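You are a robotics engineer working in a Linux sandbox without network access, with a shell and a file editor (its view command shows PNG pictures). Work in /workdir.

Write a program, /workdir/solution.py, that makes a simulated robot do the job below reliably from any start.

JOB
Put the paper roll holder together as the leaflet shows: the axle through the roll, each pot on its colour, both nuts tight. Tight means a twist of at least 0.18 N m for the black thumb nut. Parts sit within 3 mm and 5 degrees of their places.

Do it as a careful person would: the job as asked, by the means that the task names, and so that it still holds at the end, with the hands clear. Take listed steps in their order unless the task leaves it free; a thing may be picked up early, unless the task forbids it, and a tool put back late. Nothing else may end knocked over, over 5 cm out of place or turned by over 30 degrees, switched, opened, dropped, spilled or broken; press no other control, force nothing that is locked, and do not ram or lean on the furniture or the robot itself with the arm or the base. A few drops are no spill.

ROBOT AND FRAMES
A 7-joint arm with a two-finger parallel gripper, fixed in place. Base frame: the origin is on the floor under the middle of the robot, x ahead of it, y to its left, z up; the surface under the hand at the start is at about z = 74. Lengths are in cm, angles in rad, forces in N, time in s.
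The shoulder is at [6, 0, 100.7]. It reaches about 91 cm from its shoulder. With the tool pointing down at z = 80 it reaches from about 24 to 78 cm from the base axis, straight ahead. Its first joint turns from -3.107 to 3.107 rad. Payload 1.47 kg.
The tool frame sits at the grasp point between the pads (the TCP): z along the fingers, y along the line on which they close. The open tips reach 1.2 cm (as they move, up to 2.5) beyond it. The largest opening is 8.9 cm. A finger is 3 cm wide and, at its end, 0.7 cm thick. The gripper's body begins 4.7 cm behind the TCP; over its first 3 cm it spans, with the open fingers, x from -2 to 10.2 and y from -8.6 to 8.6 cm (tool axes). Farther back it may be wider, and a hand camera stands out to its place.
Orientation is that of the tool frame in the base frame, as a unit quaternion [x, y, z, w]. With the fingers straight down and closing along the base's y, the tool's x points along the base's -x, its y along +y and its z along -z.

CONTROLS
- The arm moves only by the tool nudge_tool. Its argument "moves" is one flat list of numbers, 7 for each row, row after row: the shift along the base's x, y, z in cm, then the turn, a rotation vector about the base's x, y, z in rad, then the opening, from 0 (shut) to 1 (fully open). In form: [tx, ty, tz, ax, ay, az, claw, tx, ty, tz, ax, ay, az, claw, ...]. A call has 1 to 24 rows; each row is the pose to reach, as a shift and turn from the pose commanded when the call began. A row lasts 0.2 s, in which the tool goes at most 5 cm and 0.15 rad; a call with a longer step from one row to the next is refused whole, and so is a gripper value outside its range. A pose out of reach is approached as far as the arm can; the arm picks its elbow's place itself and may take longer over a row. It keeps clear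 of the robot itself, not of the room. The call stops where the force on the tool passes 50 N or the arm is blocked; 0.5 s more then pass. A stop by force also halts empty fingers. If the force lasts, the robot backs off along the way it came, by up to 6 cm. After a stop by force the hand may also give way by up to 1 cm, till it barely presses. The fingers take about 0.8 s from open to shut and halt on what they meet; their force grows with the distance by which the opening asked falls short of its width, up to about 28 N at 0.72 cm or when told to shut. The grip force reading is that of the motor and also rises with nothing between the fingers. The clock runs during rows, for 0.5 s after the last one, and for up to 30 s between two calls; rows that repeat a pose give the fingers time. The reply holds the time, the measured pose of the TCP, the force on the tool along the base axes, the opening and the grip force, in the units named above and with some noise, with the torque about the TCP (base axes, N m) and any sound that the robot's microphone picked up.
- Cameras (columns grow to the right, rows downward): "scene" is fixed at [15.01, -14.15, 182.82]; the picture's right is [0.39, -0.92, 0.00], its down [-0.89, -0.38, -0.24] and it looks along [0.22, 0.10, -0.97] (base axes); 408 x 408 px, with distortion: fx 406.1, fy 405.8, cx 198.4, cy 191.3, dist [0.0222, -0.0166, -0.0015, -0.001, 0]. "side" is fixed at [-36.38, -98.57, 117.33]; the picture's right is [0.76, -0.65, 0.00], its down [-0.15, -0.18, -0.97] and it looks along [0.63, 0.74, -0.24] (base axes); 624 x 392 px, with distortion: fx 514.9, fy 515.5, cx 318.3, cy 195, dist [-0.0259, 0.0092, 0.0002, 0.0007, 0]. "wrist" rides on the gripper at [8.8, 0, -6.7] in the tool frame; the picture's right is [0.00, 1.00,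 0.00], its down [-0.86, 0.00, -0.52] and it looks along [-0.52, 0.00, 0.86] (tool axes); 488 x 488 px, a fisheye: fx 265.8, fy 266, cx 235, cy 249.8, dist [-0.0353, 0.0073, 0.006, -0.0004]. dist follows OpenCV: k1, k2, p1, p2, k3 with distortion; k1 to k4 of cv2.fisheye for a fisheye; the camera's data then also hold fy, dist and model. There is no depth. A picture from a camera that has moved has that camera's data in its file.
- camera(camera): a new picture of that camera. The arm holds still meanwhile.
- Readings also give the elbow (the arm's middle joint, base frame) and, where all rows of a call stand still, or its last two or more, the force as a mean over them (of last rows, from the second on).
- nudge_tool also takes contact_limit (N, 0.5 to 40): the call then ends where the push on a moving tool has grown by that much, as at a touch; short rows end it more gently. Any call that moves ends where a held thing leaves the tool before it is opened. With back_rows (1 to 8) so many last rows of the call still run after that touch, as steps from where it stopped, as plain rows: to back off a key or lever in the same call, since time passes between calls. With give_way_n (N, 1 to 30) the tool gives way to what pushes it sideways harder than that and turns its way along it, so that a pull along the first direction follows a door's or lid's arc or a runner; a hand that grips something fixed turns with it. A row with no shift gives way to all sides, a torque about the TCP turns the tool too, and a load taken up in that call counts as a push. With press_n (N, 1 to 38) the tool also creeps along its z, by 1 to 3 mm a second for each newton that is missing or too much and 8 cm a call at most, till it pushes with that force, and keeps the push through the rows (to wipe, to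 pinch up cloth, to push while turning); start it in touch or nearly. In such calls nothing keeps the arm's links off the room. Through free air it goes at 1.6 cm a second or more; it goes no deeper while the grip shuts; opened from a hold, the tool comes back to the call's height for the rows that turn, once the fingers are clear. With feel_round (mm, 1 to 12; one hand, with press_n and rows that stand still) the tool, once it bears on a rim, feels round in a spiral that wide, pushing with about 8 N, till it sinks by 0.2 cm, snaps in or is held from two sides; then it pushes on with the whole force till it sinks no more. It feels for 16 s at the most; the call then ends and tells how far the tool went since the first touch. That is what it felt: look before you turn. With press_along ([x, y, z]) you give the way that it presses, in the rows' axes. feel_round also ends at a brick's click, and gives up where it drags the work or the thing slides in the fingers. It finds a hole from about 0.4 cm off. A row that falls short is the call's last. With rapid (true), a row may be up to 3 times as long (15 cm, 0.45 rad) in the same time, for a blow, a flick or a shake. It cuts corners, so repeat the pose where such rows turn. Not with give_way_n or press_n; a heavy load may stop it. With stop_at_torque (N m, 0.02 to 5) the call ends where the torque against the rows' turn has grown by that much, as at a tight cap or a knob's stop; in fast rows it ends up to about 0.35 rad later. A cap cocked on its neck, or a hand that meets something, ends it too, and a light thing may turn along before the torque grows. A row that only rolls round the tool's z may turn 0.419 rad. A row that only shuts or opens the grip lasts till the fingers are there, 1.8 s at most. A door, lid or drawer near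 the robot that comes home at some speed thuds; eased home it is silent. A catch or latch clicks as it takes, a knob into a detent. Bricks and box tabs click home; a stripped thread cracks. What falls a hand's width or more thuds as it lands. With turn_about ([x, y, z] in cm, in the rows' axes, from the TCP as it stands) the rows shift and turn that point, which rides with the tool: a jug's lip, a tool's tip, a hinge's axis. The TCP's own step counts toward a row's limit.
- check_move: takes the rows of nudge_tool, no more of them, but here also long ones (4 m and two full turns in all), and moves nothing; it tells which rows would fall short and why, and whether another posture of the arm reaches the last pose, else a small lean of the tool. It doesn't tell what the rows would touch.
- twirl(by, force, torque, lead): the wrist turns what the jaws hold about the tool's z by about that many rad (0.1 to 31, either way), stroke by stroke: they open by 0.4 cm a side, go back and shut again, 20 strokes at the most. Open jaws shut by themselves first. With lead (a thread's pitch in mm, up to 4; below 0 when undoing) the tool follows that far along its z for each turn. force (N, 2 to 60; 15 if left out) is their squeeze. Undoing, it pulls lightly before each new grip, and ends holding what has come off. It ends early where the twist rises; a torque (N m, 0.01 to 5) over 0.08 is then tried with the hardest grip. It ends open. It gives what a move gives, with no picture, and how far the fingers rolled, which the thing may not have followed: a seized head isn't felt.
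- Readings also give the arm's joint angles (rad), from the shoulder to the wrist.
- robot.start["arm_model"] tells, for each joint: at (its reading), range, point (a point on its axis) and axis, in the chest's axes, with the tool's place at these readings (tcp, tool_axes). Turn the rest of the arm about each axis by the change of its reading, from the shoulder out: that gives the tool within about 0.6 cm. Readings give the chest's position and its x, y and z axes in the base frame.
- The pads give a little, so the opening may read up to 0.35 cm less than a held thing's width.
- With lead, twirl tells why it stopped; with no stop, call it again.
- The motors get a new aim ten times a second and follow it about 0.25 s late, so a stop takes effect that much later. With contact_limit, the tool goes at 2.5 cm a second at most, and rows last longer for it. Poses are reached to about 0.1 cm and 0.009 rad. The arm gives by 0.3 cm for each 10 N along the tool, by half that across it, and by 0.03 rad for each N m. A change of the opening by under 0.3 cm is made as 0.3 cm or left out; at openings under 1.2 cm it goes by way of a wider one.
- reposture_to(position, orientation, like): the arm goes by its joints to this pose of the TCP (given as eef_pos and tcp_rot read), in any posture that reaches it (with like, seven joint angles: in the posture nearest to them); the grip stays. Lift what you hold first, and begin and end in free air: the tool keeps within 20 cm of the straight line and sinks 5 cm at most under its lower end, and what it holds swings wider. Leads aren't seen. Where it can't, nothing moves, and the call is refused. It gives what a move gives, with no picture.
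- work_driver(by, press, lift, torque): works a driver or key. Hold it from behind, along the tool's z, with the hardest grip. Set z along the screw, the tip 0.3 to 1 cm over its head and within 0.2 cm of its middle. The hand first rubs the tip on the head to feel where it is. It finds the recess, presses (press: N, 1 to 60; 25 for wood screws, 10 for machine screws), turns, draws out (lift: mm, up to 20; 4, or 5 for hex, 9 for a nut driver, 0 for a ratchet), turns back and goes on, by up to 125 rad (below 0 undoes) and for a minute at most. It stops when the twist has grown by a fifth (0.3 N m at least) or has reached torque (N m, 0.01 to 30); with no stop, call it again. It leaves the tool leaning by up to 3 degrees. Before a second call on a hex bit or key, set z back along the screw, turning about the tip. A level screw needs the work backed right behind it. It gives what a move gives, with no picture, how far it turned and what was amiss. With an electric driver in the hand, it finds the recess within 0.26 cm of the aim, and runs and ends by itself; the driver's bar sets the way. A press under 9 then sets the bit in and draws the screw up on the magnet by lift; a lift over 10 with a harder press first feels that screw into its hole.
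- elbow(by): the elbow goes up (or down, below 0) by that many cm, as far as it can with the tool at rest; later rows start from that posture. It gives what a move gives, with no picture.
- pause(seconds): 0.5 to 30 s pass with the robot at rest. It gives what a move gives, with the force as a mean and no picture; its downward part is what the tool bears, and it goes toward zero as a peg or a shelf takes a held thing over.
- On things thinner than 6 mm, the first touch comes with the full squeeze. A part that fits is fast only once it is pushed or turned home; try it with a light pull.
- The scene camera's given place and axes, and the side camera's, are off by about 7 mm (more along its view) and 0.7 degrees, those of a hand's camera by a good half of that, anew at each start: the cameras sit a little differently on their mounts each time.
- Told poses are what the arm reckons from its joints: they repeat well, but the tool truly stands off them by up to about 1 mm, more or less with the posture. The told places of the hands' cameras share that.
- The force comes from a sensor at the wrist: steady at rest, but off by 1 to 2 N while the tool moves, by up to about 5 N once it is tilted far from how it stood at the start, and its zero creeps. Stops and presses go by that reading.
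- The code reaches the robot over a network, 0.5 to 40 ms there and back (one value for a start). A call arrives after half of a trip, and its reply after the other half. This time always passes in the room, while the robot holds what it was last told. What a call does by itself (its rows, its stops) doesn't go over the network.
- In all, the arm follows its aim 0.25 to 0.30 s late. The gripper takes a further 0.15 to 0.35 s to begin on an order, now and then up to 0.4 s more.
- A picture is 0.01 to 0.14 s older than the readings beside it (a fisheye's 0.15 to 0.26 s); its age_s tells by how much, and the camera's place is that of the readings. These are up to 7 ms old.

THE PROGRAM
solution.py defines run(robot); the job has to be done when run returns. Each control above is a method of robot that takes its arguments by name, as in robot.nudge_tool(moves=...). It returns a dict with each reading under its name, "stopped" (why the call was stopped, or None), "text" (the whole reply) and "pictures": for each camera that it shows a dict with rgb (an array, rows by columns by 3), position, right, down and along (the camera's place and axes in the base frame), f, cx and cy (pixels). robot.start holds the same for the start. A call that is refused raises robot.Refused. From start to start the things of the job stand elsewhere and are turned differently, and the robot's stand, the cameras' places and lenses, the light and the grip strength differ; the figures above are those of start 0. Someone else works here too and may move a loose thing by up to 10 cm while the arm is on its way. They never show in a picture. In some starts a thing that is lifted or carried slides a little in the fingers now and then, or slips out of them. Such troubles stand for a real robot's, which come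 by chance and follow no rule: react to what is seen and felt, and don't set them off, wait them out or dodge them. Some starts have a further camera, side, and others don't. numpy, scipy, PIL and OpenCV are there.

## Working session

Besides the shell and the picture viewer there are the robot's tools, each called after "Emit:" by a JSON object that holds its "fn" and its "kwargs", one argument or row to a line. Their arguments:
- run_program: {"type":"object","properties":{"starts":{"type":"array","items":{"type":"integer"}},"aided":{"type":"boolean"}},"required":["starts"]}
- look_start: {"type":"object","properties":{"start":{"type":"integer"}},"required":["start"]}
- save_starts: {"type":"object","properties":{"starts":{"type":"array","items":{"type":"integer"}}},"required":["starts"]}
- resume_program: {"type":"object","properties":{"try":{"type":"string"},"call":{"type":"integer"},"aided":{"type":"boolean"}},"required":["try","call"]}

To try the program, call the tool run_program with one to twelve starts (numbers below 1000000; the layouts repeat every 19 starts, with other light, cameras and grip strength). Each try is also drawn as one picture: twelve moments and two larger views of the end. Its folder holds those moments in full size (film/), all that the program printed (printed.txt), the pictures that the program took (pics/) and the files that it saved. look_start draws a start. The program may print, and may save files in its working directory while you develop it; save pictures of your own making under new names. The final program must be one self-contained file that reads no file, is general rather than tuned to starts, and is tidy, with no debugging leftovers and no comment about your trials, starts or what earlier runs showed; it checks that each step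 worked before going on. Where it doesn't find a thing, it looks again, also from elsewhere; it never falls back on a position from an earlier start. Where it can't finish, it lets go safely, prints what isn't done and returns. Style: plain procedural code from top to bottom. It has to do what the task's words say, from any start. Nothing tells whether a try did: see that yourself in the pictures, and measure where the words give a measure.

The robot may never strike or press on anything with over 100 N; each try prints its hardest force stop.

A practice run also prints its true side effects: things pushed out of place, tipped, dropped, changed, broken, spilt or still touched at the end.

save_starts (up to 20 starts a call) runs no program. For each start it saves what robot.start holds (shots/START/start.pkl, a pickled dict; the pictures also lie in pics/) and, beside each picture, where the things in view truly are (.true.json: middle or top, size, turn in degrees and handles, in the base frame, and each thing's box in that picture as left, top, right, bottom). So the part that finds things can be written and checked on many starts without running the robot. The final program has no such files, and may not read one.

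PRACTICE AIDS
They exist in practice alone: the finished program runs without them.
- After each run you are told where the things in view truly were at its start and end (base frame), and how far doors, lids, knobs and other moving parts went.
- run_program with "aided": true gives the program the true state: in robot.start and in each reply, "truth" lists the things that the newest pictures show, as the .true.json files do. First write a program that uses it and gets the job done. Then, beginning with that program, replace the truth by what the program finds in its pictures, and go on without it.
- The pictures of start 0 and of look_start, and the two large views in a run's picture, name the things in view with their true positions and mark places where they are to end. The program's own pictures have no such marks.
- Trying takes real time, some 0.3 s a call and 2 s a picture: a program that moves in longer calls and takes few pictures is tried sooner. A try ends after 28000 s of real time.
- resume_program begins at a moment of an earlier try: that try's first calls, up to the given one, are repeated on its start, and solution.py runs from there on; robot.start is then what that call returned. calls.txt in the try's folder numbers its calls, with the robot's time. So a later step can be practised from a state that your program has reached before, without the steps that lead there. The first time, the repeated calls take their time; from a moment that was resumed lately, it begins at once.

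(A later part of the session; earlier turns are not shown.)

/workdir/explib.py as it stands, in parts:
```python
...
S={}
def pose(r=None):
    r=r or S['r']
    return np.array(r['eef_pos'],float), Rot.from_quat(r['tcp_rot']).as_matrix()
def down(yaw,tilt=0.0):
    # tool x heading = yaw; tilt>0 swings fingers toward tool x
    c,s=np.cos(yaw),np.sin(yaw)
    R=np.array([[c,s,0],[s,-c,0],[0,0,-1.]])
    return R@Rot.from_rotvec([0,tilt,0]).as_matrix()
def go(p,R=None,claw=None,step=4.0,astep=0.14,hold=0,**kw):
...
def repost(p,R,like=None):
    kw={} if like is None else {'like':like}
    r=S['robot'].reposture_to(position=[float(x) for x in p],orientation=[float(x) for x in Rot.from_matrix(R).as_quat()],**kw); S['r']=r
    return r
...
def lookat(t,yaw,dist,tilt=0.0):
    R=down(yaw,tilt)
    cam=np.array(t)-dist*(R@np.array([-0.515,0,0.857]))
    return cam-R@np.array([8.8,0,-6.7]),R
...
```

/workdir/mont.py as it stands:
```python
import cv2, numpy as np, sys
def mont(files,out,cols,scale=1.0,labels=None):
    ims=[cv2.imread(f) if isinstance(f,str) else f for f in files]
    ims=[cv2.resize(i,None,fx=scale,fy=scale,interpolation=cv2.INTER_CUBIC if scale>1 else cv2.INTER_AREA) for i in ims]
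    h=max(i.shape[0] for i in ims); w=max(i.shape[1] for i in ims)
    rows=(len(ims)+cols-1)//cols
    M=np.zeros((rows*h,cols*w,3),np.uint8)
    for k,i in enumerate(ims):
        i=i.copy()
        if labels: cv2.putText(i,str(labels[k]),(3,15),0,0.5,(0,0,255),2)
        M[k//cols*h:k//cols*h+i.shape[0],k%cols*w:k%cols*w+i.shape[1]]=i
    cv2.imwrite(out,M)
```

View /workdir/v/a.png

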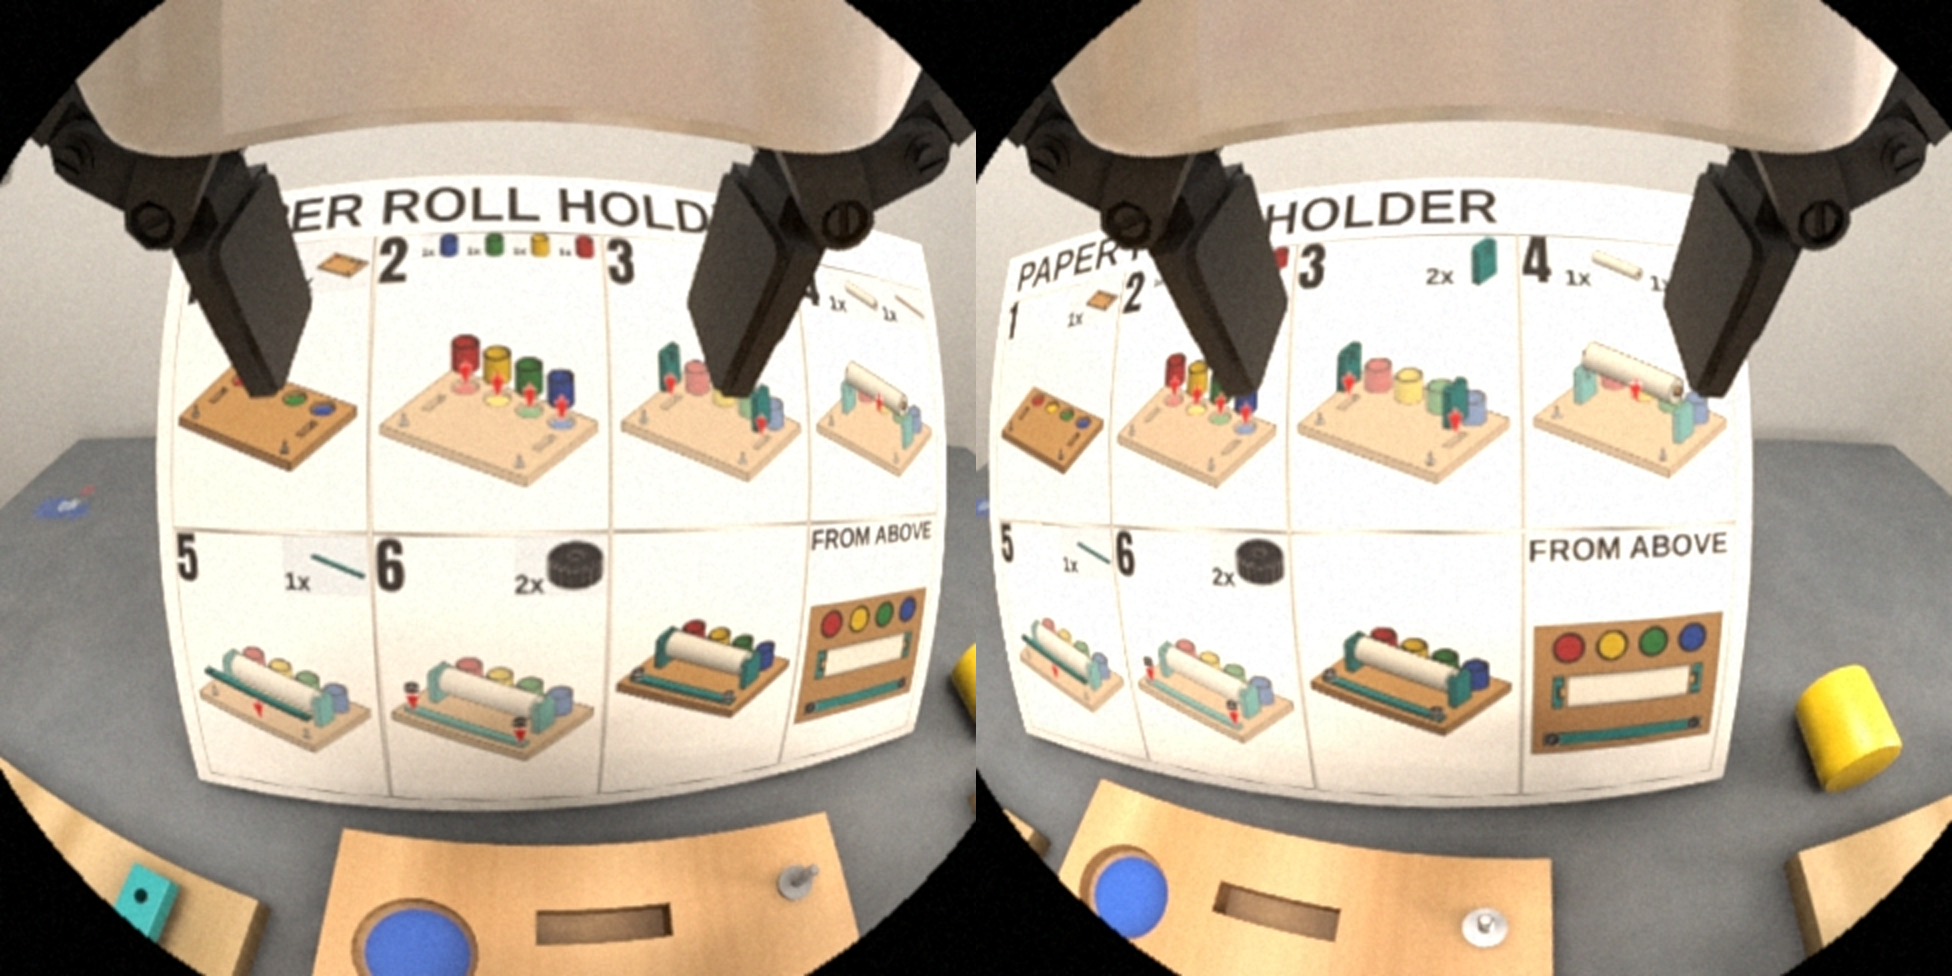

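View /workdir/v/b.png

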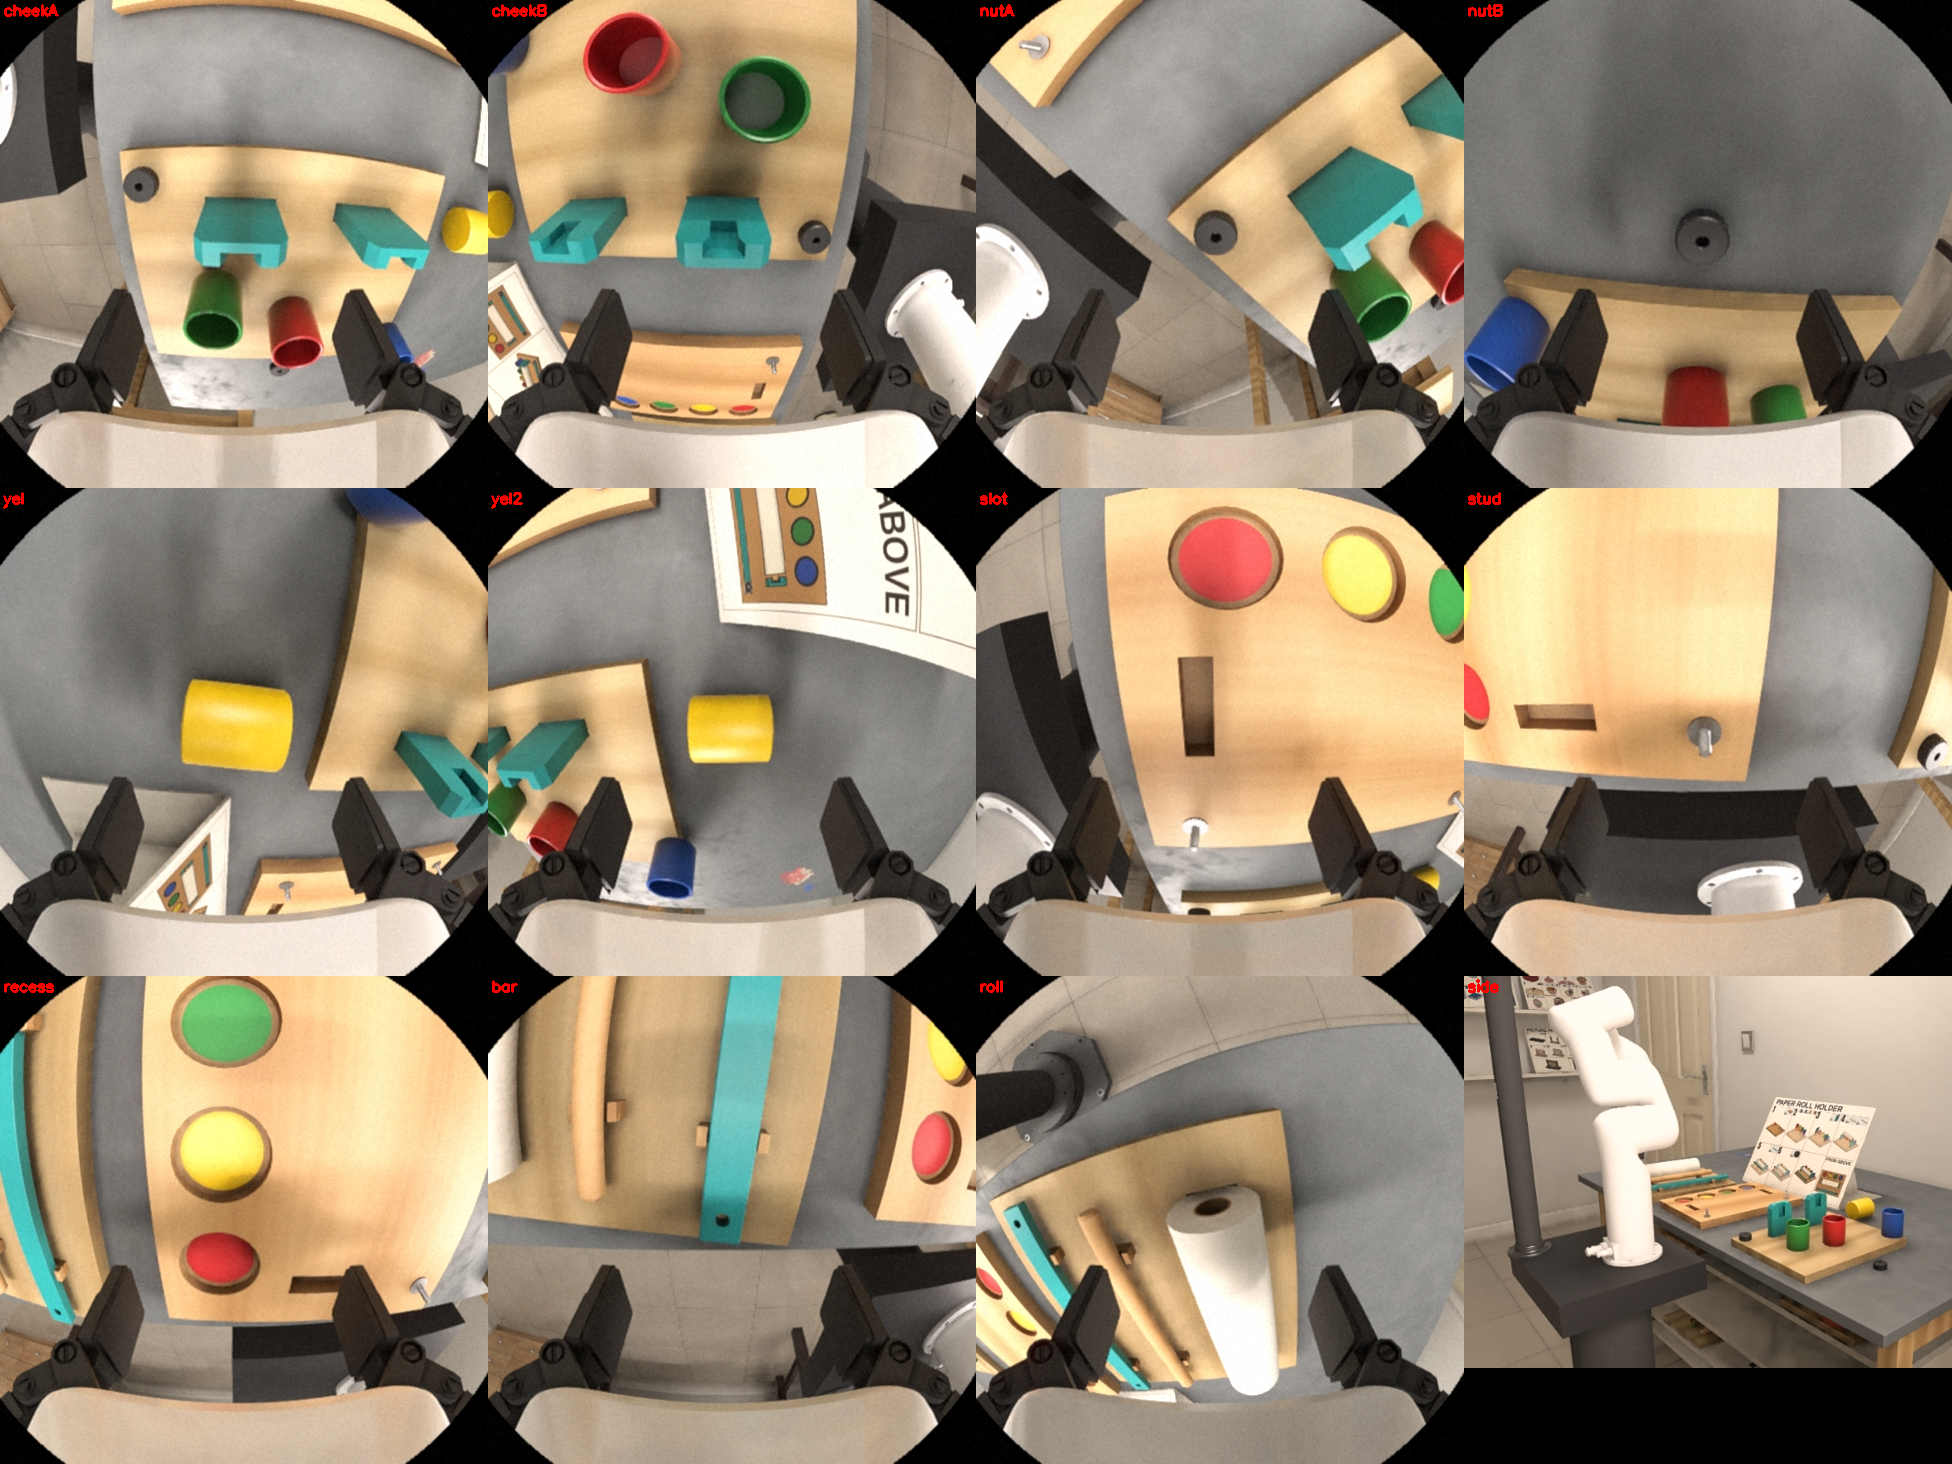

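View /workdir/runs/002_start0/film.png

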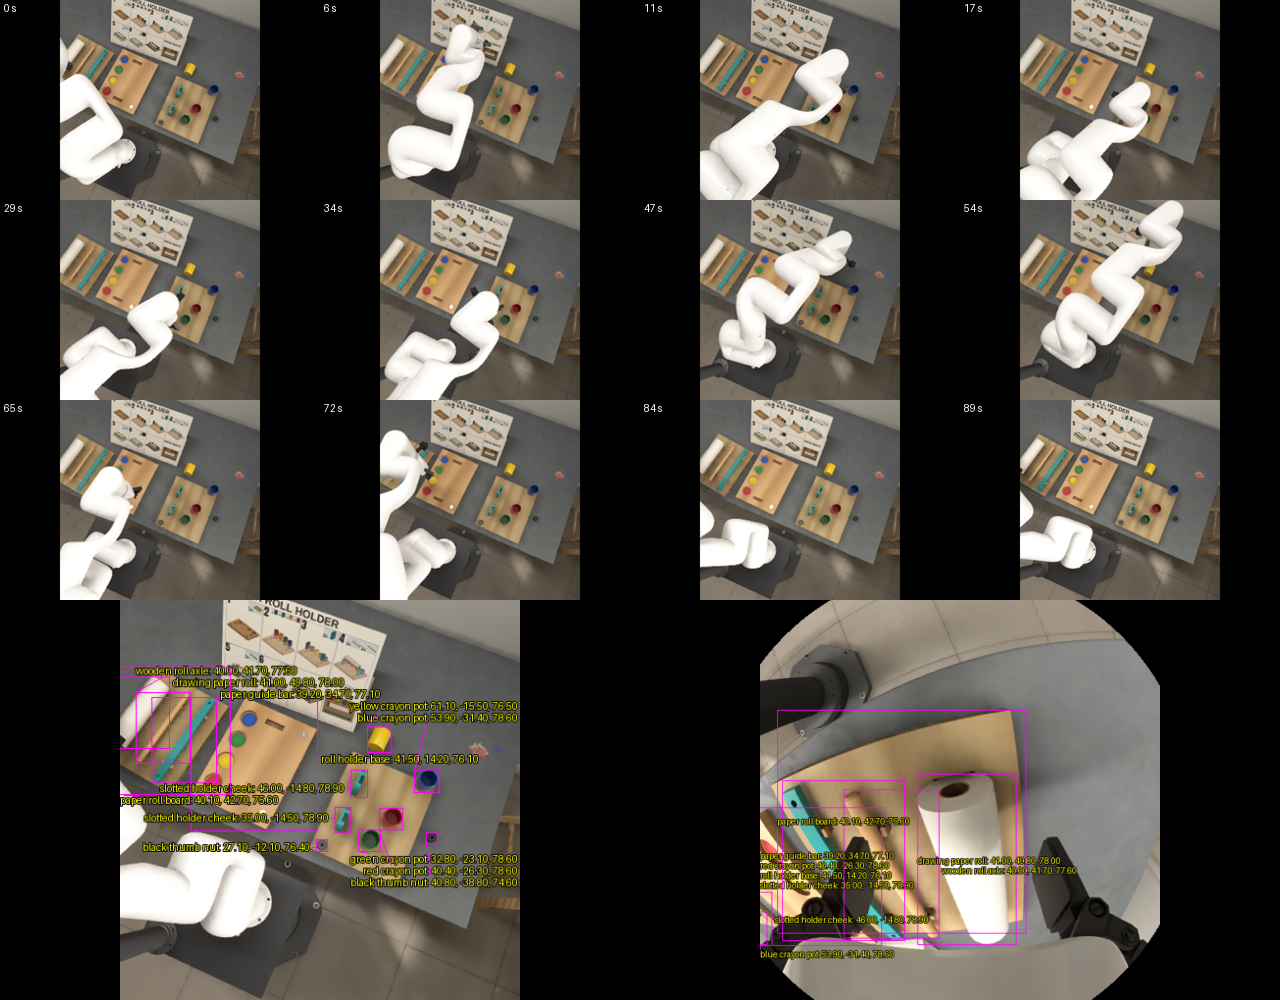

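```bash
cd /workdir; cat > geo.py <<'E'
import numpy as np, cv2, pickle, json
from scipy.spatial.transform import Rotation as Rot
np.set_printoptions(precision=3,suppress=True,linewidth=200)
def load(f,c='wrist'):
    r=pickle.load(open(f,'rb')); p=dict(r['pictures'][c]); p['reply']={k:v for k,v in r.items() if k!='pictures'}
    p['R']=np.array([p['right'],p['down'],p['along']]).T; p['p']=np.array(p['position'])
    return p
def fix(p,x):
    q=dict(p); q['p']=p['p']+p['R']@x[:3]; q['R']=p['R']@Rot.from_rotvec(x[3:6]).as_matrix()
    if len(x)>6: q['f']=p['f']*(1+x[6]); q['fy']=p['fy']*(1+x[6])
    if len(x)>7: q['cx']=p['cx']+x[7]; q['cy']=p['cy']+x[8]
    return q
def proj(p,X):
    c=(np.asarray(X,float)-p['p'])@p['R']; k=p['dist']
    if p['model']=='fisheye':
        r=np.hypot(c[...,0],c[...,1])+1e-12; t=np.arctan2(r,c[...,2]); t2=t*t
        s=t*(1+t2*(k[0]+t2*(k[1]+t2*(k[2]+t2*k[3]))))/r
        x,y=c[...,0]*s,c[...,1]*s
    else:
        a,b=c[...,0]/c[...,2],c[...,1]/c[...,2]; r2=a*a+b*b; s=1+r2*(k[0]+r2*(k[1]+r2*k[4]))
        x=a*s+2*k[2]*a*b+k[3]*(r2+2*a*a); y=b*s+k[2]*(r2+2*b*b)+2*k[3]*a*b
    return np.stack([p['f']*x+p['cx'],p['fy']*y+p['cy']],-1)
def ray(p,uv):
    uv=np.asarray(uv,float); x=(uv[...,0]-p['cx'])/p['f']; y=(uv[...,1]-p['cy'])/p['fy']; k=p['dist']
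    if p['model']=='fisheye':
        d=np.hypot(x,y)+1e-12; t=d.copy()
        for _ in range(8): t2=t*t; t=d/(1+t2*(k[0]+t2*(k[1]+t2*(k[2]+t2*k[3]))))
        c=np.stack([x/d*np.sin(t),y/d*np.sin(t),np.cos(t)],-1)
    else:
        a,b=x,y
        for _ in range(6):
            r2=a*a+b*b; s=1+r2*(k[0]+r2*(k[1]+r2*k[4]))
            a,b=(x-2*k[2]*a*b-k[3]*(r2+2*a*a))/s,(y-k[2]*(r2+2*b*b)-2*k[3]*a*b)/s
        c=np.stack([a,b,np.ones_like(a)],-1); c/=np.linalg.norm(c,axis=-1,keepdims=True)
    return c@p['R'].T
def hit(p,uv,z):
    d=ray(p,uv); return p['p']+d*((z-p['p'][2])/d[...,2])[...,None]
def Rz(a): return Rot.from_rotvec([0,0,a]).as_matrix()
def rect(p,o,ex,ey,xr,yr,s=20,grid=1):
    xs=np.arange(xr[0],xr[1],1/s); ys=np.arange(yr[1],yr[0],-1/s)
    X=np.asarray(o)+xs[None,:,None]*np.asarray(ex)+ys[:,None,None]*np.asarray(ey)
    uv=proj(p,X).astype(np.float32)
    im=cv2.remap(p['rgb'][...,::-1].copy(),uv[...,0],uv[...,1],cv2.INTER_CUBIC)
    if grid:
        for x in np.arange(np.ceil(xr[0]),xr[1],grid):
            for y in np.arange(np.ceil(yr[0]),yr[1],grid):
                cv2.circle(im,(int(round((x-xr[0])*s)),int(round((yr[1]-y)*s))),1,(0,0,255) if x==0 or y==0 else (255,0,0),-1)
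            cv2.putText(im,'%g'%x,(int((x-xr[0])*s)-5,10),0,0.35,(0,0,0),1)
        for y in np.arange(np.ceil(yr[0]),yr[1],grid): cv2.putText(im,'%g'%y,(0,int((yr[1]-y)*s)+4),0,0.35,(0,0,0),1)
    return im
E
python3 - <<'E'
from geo import *
from mont import *
D='runs/002_start0/'
R=Rz(np.radians(-2))
for n in ['w0','slot','cheekA']:
    p=load(D+n+'.pkl'); r=p['reply']; T=Rot.from_quat(r['tcp_rot']).as_matrix()
    print(T.T@(p['p']-r['eef_pos']),(T.T@p['R']).ravel(), r['eef_pos'], r['tcp_rot'], p['p'], p['R'].ravel())
ims=[rect(load(D+n+'.pkl'),[41.5,14.2,75.8],R[:,0],R[:,1],(-18,18),(-13,13),24) for n in ['slot','stud','recess','leaf1']]
mont(ims,'v/a.png',2)
E
```

```text
Traceback (most recent call last):
  File "<stdin>", line 6, in <module>
KeyError: 'tcp_rot'
```

View /workdir/v/a.png

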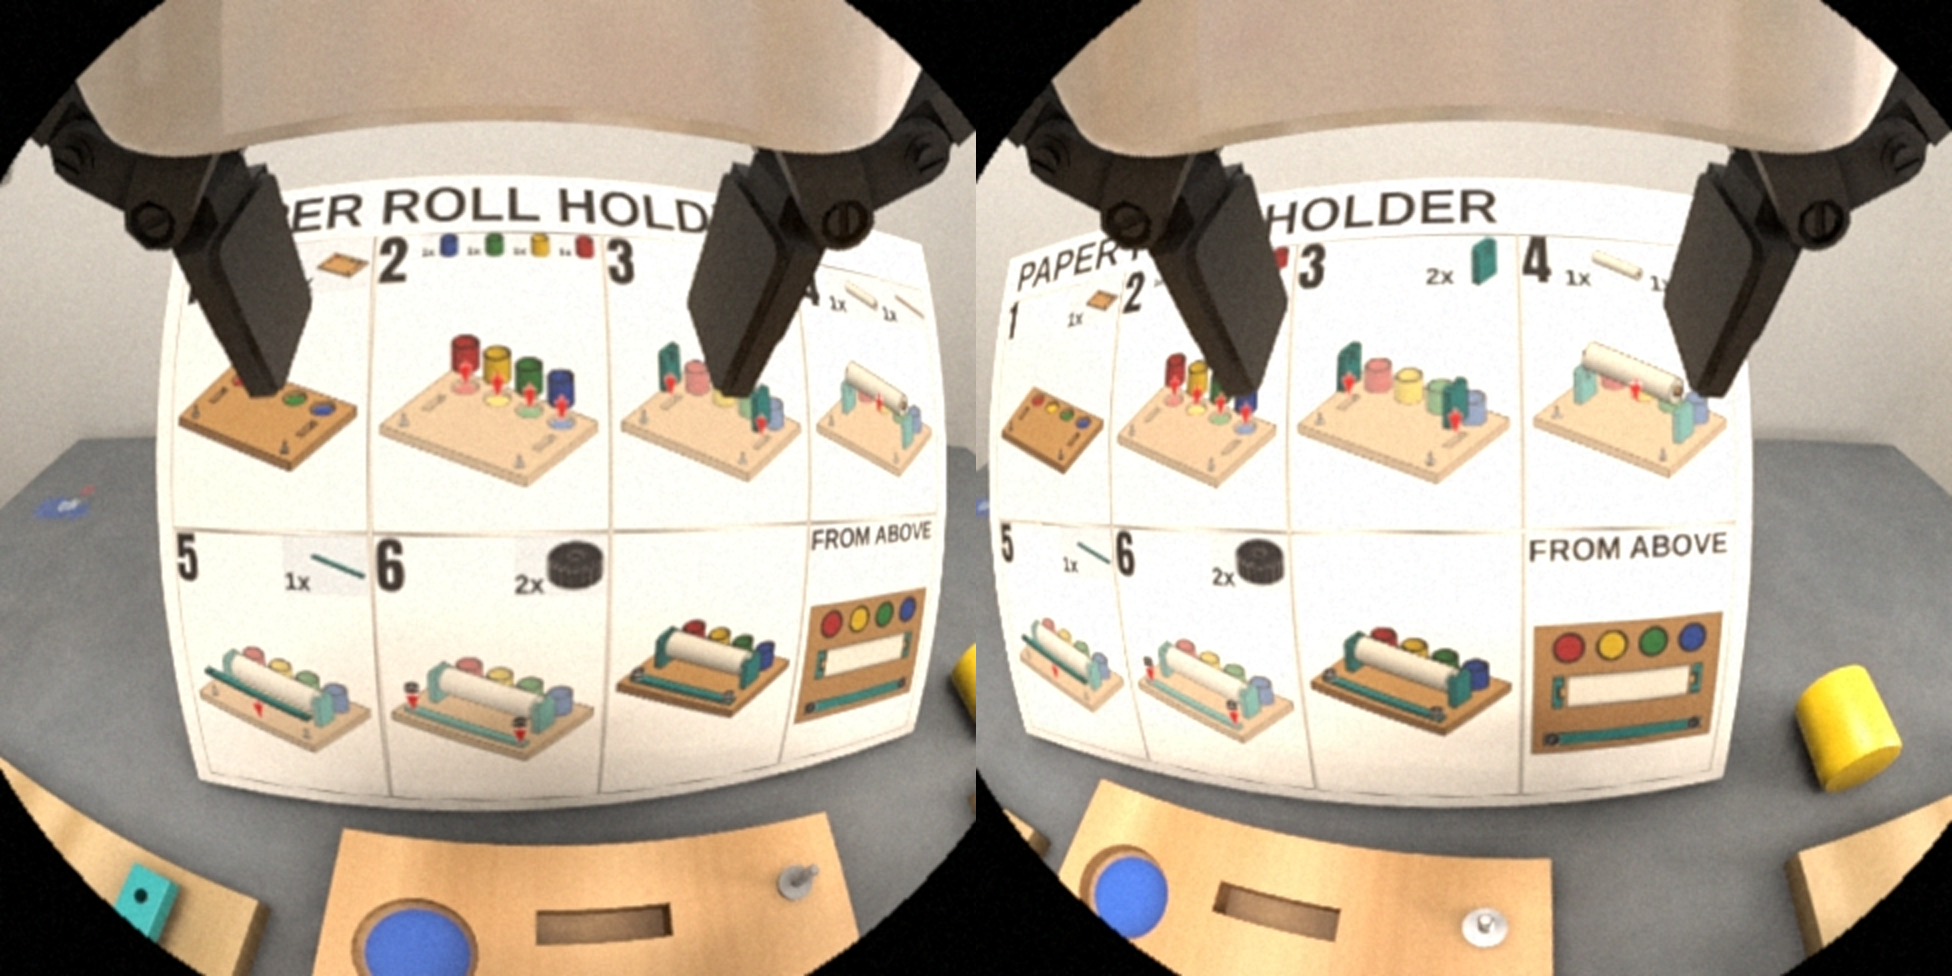

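```bash
cd /workdir; python3 - <<'E'
from geo import *
from mont import *
D='runs/002_start0/'
R=Rz(np.radians(-2))
p=load(D+'w0.pkl'); print({k:(v if k!='truth' else len(v)) for k,v in p['reply'].items()}); print({k:v for k,v in p.items() if k not in('rgb','reply')})
ims=[rect(load(D+n+'.pkl'),[41.5,14.2,75.8],R[:,0],R[:,1],(-18,18),(-13,13),24) for n in ['slot','stud','recess','leaf1']]
mont(ims,'v/a.png',2)
E
```

```text
{'stopped': None, 'text': 'taken', 'taken': '', 'truth': 13}
{'position': array([ 48.89, -14.99, 111.73]), 'right': array([ 0.002, -1.   , -0.002]), 'down': array([-0.853, -0.002,  0.522]), 'along': array([-0.522,  0.001, -0.853]), 'f': 265.8, 'cx': 235.0, 'cy': 249.8, 'fy': 266.0, 'dist': array([-0.035,  0.007,  0.006, -0.   ]), 'model': 'fisheye', 'age_s': 0.247, 'R': array([[ 0.002, -0.853, -0.522],
       [-1.   , -0.002,  0.001],
       [-0.002,  0.522, -0.853]]), 'p': array([ 48.89, -14.99, 111.73])}
```

View /workdir/v/a.png

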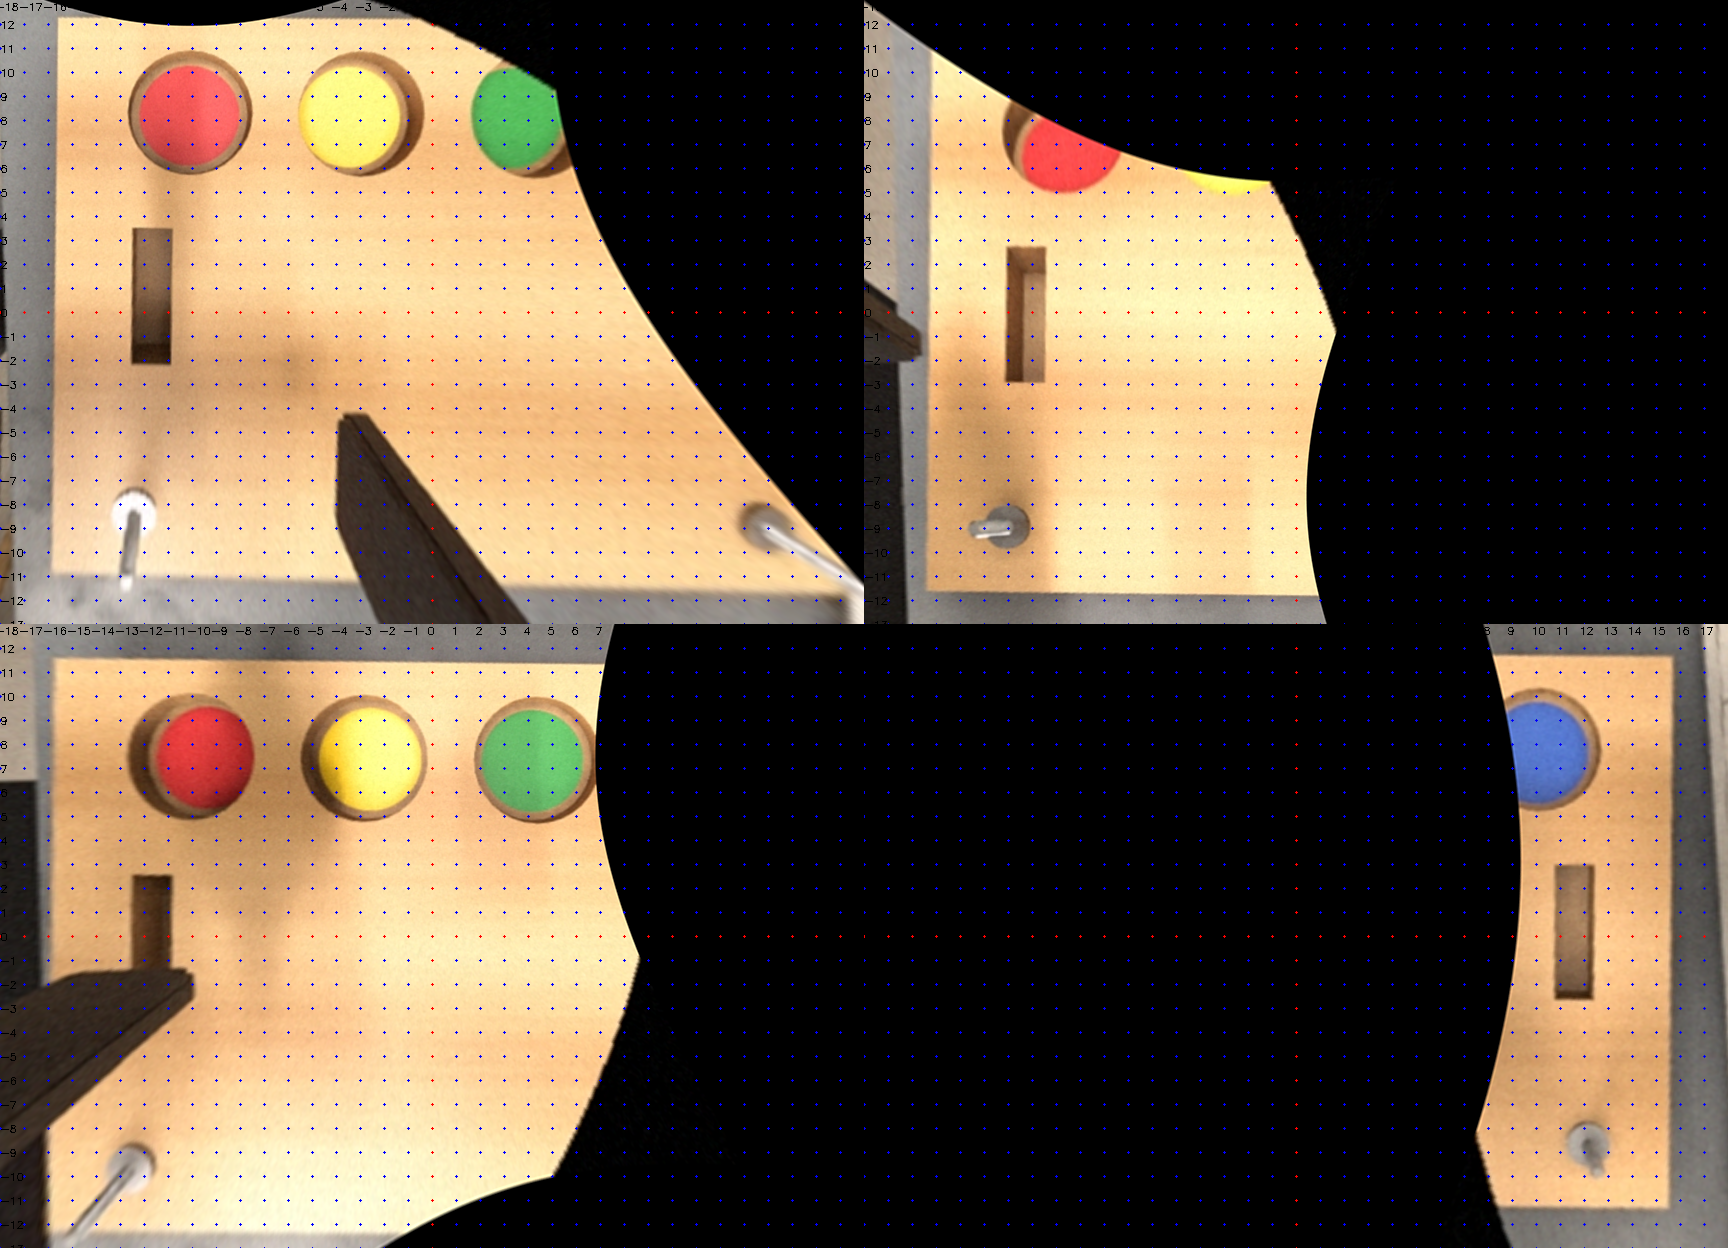

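```bash
cd /workdir; grep -ho '{"name": "paper leaflet[^}]*}' shots/*/pics/*.true.json | sort -u | head -4;  grep -ho '{"name": "holder parts board[^}]*}' shots/1/pics/*.true.json | head -1; grep -ho '"name": "[^"]*"' shots/*/pics/*.true.json | sort | uniq -c
cat > kin.py <<'E'
def rodr(v):
    a=np.linalg.norm(v)
    if a<1e-12: return np.eye(3)
    x,y,z=np.asarray(v)/a; K=np.array([[0,-z,y],[z,0,-x],[-y,x,0]])
    return np.eye(3)+np.sin(a)*K+(1-np.cos(a))*K@K
def fk(q):
    m=S['arm']; R=np.array(S['start']['chest axes']).T; t=np.array(S['start']['chest position']); P=[];A=[]
    for i in range(7):
        p=R@m['point'][i]+t; a=R@m['axis'][i]; a/=np.linalg.norm(a); Ri=rodr(a*(q[i]-m['at'][i])); R=Ri@R; t=Ri@(t-p)+p; P.append(p);A.append(a)
    return np.array(P),np.array(A),R@m['tcp']+t,R@np.array(m['tool_axes']).T
def ik(p,R):
    w=np.array(p)-15*R[:,2]; b=np.arctan2(w[1],w[0]-6); yaw=np.arctan2(R[0,1],-R[1,1])
    q=np.array([b,0,0,2,0,1.1,(b-yaw+np.pi)%(2*np.pi)-np.pi])
    for _ in range(50):
        P,A,tp,tR=fk(q); e=np.r_[(p-tp)/30,Rot.from_matrix(R@tR.T).as_rotvec()]
        if np.abs(e).max()<1e-3: q[6]=(q[6]+np.pi)%(2*np.pi)-np.pi; return q
        J=np.vstack([np.cross(A,tp-P).T/30,A.T]); J[:,2]=0
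        d=np.linalg.solve(J.T@J+1e-3*np.eye(7),J.T@e); q+=d*min(1,0.4/np.abs(d).max())
def hop(p,R):
    q=ik(np.array(p,float),R)
    if q is None or abs(q[6])>3.04: print('no ik',p,q); return False
    try: repost(p,R,[float(x) for x in q])
    except S['robot'].Refused as e: print('refused',e); return False
    return True
def snap(name,cam='wrist'):
    r=S['robot'].camera(camera=cam); d=dict(r); d.update({k:v for k,v in S['r'].items() if k not in d})
    pickle.dump(d,open(name+'.pkl','wb'))
    return r['pictures'][cam]
def thing(n,k=0): return [t for t in S['truth'] if n in t['name']][k]
def init(robot):
    S['robot']=robot; S['r']=robot.start; S['claw']=1.0; S['start']=robot.start; S['arm']=robot.start['arm_model']; S['truth']=robot.start.get('truth')
def Rz(a): return rodr([0,0,a])
def visit(n,t,yaw,d,tilt=0,high=101):
    p,R=lookat(t,yaw,d,tilt); p0,R0=pose()
    if p0[2]<high-1: go([p0[0],p0[1],high])
    if not hop([p[0],p[1],max(high,p[2])],R): return
    r=go(p,R,hold=1); print(n,p,r['eef_pos'],r['joint angles'],r['stopped']); snap(n)
E
cat > e2.py <<'E'
def run(robot):
    init(robot); t0=time.time()
    p0,R0=pose(); go([p0[0],p0[1],112])
    b=thing('base'); c=np.array(b['centre']); c[2]=75.8; br=np.arctan2(c[1],c[0]-6); B=Rz(np.radians(b['yaw']))
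    for i,(y,d,tl) in enumerate([(-2.6,30,0),(-1.3,30,0),(0,33,0),(1.3,30,0),(2.6,30,0),(1.5,30,.45),(-1.5,30,.45),(0,33,.5)]):
        visit('cal%d'%i,c,br+y,d,tl,high=96)
    side=robot.start['pictures']['side']
    if np.linalg.norm(side['position']-np.array([67.47,-45.78,131.12]))<5:
        t=side['position']+42*side['along']; t[2]-=4
        hd=np.arctan2(side['along'][1],side['along'][0])
        for i,y in enumerate([hd+np.pi,hd-np.pi/2]):
            if hop(t,down(y)): snap('hand%d'%i,'side')
        go(t,claw=0.25,hold=4); snap('hand2','side'); snap('hand2w')
        if hop(t,down(hd+np.pi)): snap('hand3','side')
        go(t,claw=0.0,hold=4); snap('hand4w')
        go(t,claw=0.56,hold=4); snap('hand5w'); print(S['r']['opening'])
        go(t,claw=1,hold=4)
        return
    for i,(l,y) in enumerate([((-12,0,0),0),((-12,0,0),1.57),((-12.5,-8.9,0),0),((-12.5,-8.9,0),-1.57),((12.5,-8.9,0),-1.57),((12,0,0),-1.57),((0,7.7,0),1.57),((0,0,0),0)]):
        visit('base%d'%i,c+B@np.array(l),np.radians(b['yaw'])+y,13.5,0,high=90)
    tgt=np.array([40,14,85.]); R=down(0.3); hop(tgt+[0,0,5],R)
    for k in range(5):
        r=go(tgt,R); print('servo',np.array(r['eef_pos'])-tgt,Rot.from_matrix(pose()[1]@R.T).as_rotvec(),r['time'])
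    for dx in [.02,.04,.06,.08,.1,.05,0]:
        r=robot.nudge_tool(moves=[0.02,0,0,0,0,0,1]); print('step',r['eef_pos'],r['tcp_rot']); S['r']=r
    r=robot.pause(seconds=2); print(r['eef_pos'],r['tcp_rot'])
    ro=thing('paper roll'); c=np.array(ro['centre']); yw=np.radians(ro['yaw']); B=Rz(yw)
    visit('rollA',c+B@[-10.5,0,0],yw+np.pi,13,-0.35)
    visit('rollB',c+B@[-10.5,0,0],yw+np.pi/2,15,0)
    visit('rollC',c+B@[10.5,0,0],yw,14,0)
    visit('rollD',c+B@[0,-7,0],yw+np.pi/2,26,0)
    visit('rollE',c+B@[0,-7,0],yw,30,0.3)
    visit('barA',c+B@[-12.5,-15.2,0],yw-np.pi/2,13,0.3)
    visit('barB',c+B@[-9,-12,0],yw+np.pi,13,-0.3)
    print(time.time()-t0)
E
cat explib.py kin.py e2.py > solution.py
```

```text
{"name": "holder parts board", "centre": [46.0, -30.9, 74.9], "size": [25.0, 30.0, 1.8], "yaw": -84.0, "tilt": 0, "foot_top_z": [74.0, 75.8], "box": [133, 53, 233, 140]}
    114 "name": "black thumb nut"
     57 "name": "blue crayon pot"
     57 "name": "drawing paper roll"
     57 "name": "green crayon pot"
     33 "name": "holder parts board"
     57 "name": "paper guide bar"
     15 "name": "paper roll board"
     12 "name": "paper roll holder leaflet"
     57 "name": "red crayon pot"
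     57 "name": "roll holder base"
    114 "name": "slotted holder cheek"
     57 "name": "wooden roll axle"
     57 "name": "yellow crayon pot"
```

Emit:
{"fn": "run_program", "kwargs": {
  "starts": [0,4],
  "aided": true
}}

```text
start 0: the program ran to its end; ended at 130 s after 102 calls; force stops 0; side effects: none; picture: runs/003_start0/film.png
truly, at the start (base frame, cm): roll holder base middle [41.5, 14.2, 76.1], turned -2.0 degrees; slotted holder cheek middle [35.0, -14.5, 78.9], turned -91.0 degrees; slotted holder cheek middle [46.0, -14.8, 78.9], turned -91.0 degrees; green crayon pot middle [32.8, -23.1, 78.6], turned 158.0 degrees; red crayon pot middle [40.4, -26.3, 78.6], turned -16.0 degrees; blue crayon pot middle [53.9, -31.4, 78.6], turned -171.0 degrees; yellow crayon pot middle [61.1, -15.5, 76.5], turned -93.0 degrees; drawing paper roll middle [41.0, 49.8, 78.0], turned -7.0 degrees; wooden roll axle middle [40.0, 41.7, 77.6], turned -7.0 degrees; paper guide bar middle [39.2, 34.7, 77.1], turned -7.0 degrees; black thumb nut middle [27.1, -12.1, 76.4], turned -133.0 degrees; black thumb nut middle [40.8, -38.8, 74.6], turned -48.0 degrees; paper roll board middle [40.1, 42.7, 75.6], turned -97.0 degrees
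truly, at the end (base frame, cm): roll holder base middle [41.5, 14.2, 76.1], turned -2.0 degrees; slotted holder cheek middle [35.0, -14.5, 78.9], turned -91.0 degrees; slotted holder cheek middle [46.0, -14.8, 78.9], turned -91.0 degrees; green crayon pot middle [32.8, -23.1, 78.6], turned 158.0 degrees; red crayon pot middle [40.4, -26.3, 78.6], turned -16.0 degrees; blue crayon pot middle [53.9, -31.4, 78.6], turned -171.0 degrees; yellow crayon pot middle [61.1, -15.5, 76.5], turned -93.0 degrees; drawing paper roll middle [41.0, 49.8, 78.0], turned -7.0 degrees; wooden roll axle middle [40.0, 41.7, 77.6], turned -7.0 degrees; paper guide bar middle [39.2, 34.7, 77.1], turned -7.0 degrees; black thumb nut middle [27.1, -12.1, 76.4], turned -133.0 degrees; black thumb nut middle [40.8, -38.8, 74.6], turned -48.0 degrees; paper roll board middle [40.1, 42.7, 75.6], turned -97.0 degrees; hut wall board middle [55.5, 45.5, 54.4], turned 90.0 degrees
40.47, 16.25, 95.84] [0.634, -0.22, 0.044, 2.332, -0.464, 1.178, 2.004] None
cal7 [38.571 13.028 98.668] [38.54, 13.01, 98.73] [0.374, -0.813, 0.007, 2.834, 0.007, 0.62, 0.002] None
base0 [27.661 14.683 80.669] [27.63, 14.65, 80.68] [0.567, -0.407, 0.035, 2.964, 0.024, 0.588, 0.618] None
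base1 [29.441 12.772 80.669] [29.4, 12.74, 80.7] [0.501, -0.387, 0.002, 2.95, -0.012, 0.579, -1.023] None
base2 [26.851  5.806 80.669] [26.87, 5.79, 80.77] [0.269, -0.644, 0.009, 3.107, 0.0, 0.681, 0.305] None
base3 [28.76   7.588 80.669] [28.7, 7.59, 80.73] [0.316, -0.517, 0.005, 3.037, 0.012, 0.621, 1.913] None
base4 [53.745  6.716 80.669] [53.65, 6.74, 80.71] [0.143, 0.281, -0.003, 2.189, -0.002, 0.67, 1.745] None
base5 [53.556 15.628 80.669] [53.53, 15.54, 80.6] [0.312, 0.333, 0.002, 2.115, 0.012, 0.691, 1.909] None
base6 [41.703 20.049 80.669] [41.7, 20.04, 80.62] [0.504, 0.089, 0.005, 2.463, 0.002, 0.59, -1.026] None
base7 [39.654 14.264 80.669] [39.66, 14.28, 80.68] [0.365, -0.037, 0.037, 2.615, 0.003, 0.567, 0.433] None
servo [ 0.08  0.03 -0.03] [-0.     0.002 -0.001] 76.0
servo [-0.08  0.03 -0.09] [-0.     0.002 -0.001] 76.8
servo [ 0.04 -0.06  0.05] [-0.     0.002 -0.001] 77.5
servo [-0.01  0.07  0.03] [ 0.001 -0.006  0.007] 78.3
servo [ 0.06 -0.04 -0.08] [-0.     0.002 -0.001] 79.0
step [40.06, 13.97, 84.92] [0.989, 0.149, -0.001, 0.0]
step [40.06, 13.97, 84.92] [0.989, 0.149, -0.001, 0.0]
step [40.06, 13.97, 84.92] [0.989, 0.149, -0.001, 0.0]
step [40.06, 13.97, 84.92] [0.989, 0.149, -0.001, 0.0]
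step [40.06, 13.97, 84.92] [0.989, 0.149, -0.001, 0.0]
step [40.06, 13.97, 84.92] [0.989, 0.149, -0.001, 0.0]
step [40.14, 13.98, 84.94] [0.989, 0.149, -0.001, 0.0]
[40.13, 13.98, 84.94] [0.989, 0.149, -0.001, 0.0]
rollA [31.029 51.024 82.894] [31.02, 50.97, 82.78] [1.21, 0.452, 0.005, 1.894, -0.499, 0.777, -1.45] None
rollB [30.447 50.013 84.155] [30.41, 49.96, 84.13] [1.107, 0.428, 0.012, 1.85, -0.009, 0.864, -0.325] None
rollC [49.844 48.714 83.298] [49.82, 48.63, 83.26] [0.841, 0.773, -0.003, 1.312, -0.003, 1.058, 0.962] None
rollD [40.706 47.408 93.582] [40.78, 47.36, 93.63] [0.897, 0.421, 0.051, 1.574, -0.024, 1.148, -0.501] None
rollE [40.877 42.763 98.126] [40.85, 42.71, 98.13] [1.009, 0.162, -0.028, 1.855, -0.314, 1.011, 1.253] None
barA [27.146 39.535 81.621] [27.22, 39.48, 81.62] [1.114, 0.349, 0.009, 2.019, -0.113, 1.063, 2.885] None
barB [31.298 38.901 82.865] [31.25, 38.87, 82.81] [1.093, 0.148, -0.017, 2.339, -0.501, 0.6, -1.539] None
152.81210327148438

start 4: the program ran to its end; ended at 53 s after 43 calls; force stops 0; side effects: none; picture: runs/003_start4/film.png
truly, at the start (base frame, cm): roll holder base middle [25.7, 42.2, 76.1], turned 133.0 degrees; slotted holder cheek middle [42.9, 20.1, 78.9], turned -40.0 degrees; slotted holder cheek middle [50.1, 28.5, 78.9], turned -40.0 degrees; green crayon pot middle [57.6, -3.7, 76.5], turned -131.0 degrees; red crayon pot middle [60.7, 11.8, 78.6], turned 138.0 degrees; blue crayon pot middle [52.1, 36.7, 78.6], turned 143.0 degrees; yellow crayon pot middle [71.1, 26.2, 77.5], turned -7.0 degrees; drawing paper roll middle [0.1, 75.3, 78.0], turned 41.0 degrees; wooden roll axle middle [5.5, 69.2, 77.6], turned 41.0 degrees; paper guide bar middle [10.1, 63.9, 77.1], turned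 41.0 degrees; black thumb nut middle [45.3, 5.9, 76.4], turned -74.0 degrees; black thumb nut middle [43.8, 15.4, 76.4], turned -139.0 degrees; holder parts board middle [51.9, 19.0, 74.9], turned -40.0 degrees; paper roll holder leaflet middle [52.4, 59.6, 87.3], turned -43.0 degrees
truly, at the end (base frame, cm): roll holder base middle [25.7, 42.2, 76.1], turned 133.0 degrees; slotted holder cheek middle [42.9, 20.1, 78.9], turned -40.0 degrees; slotted holder cheek middle [50.1, 28.5, 78.9], turned -40.0 degrees; green crayon pot middle [57.6, -3.7, 76.5], turned -131.0 degrees; red crayon pot middle [60.7, 11.8, 78.6], turned 138.0 degrees; blue crayon pot middle [52.1, 36.7, 78.6], turned 143.0 degrees; yellow crayon pot middle [71.1, 26.2, 77.5], turned -7.0 degrees; drawing paper roll middle [0.1, 75.3, 78.0], turned 41.0 degrees; wooden roll axle middle [5.5, 69.2, 77.6], turned 41.0 degrees; paper guide bar middle [10.1, 63.9, 77.1], turned 41.0 degrees; black thumb nut middle [45.3, 5.9, 76.4], turned -74.0 degrees; black thumb nut middle [43.8, 15.4, 76.4], turned -139.0 degrees; holder parts board middle [51.9, 19.0, 74.9], turned -40.0 degrees
cal0 [26.396 35.587 94.81 ] [26.37, 35.53, 94.84] [1.056, -0.182, -0.003, 2.293, -0.005, 1.025, 2.519] None
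cal1 [32.259 41.101 94.81 ] [32.28, 41.12, 94.83] [1.033, 0.08, -0.031, 2.002, 0.0, 1.061, 1.168] None
cal2 [29.167 49.626 97.381] [29.19, 49.52, 97.36] [1.096, 0.25, 0.042, 1.71, -0.012, 1.176, 0.01] None
cal3 [20.646 46.522 94.81 ] [20.66, 46.49, 94.86] [1.161, 0.077, 0.108, 2.004, -0.01, 1.061, -1.161] None
cal4 [20.183 38.487 94.81 ] [20.18, 38.47, 94.79] [1.215, -0.171, 0.003, 2.283, 0.0, 1.037, -2.52] None
cal5 [27.693 41.091 95.81 ] [27.68, 41.06, 95.83] [1.025, 0.042, -0.141, 2.053, 0.485, 1.178, -1.969] None
cal6 [23.57  43.016 95.81 ] [23.51, 43.06, 95.86] [1.293, 0.047, 0.094, 2.046, -0.489, 1.185, 1.977] None
cal7 [24.366 39.341 98.668] [24.38, 39.26, 98.67] [1.115, -0.445, 0.019, 2.609, 0.014, 0.476, -0.007] None
5.0
```

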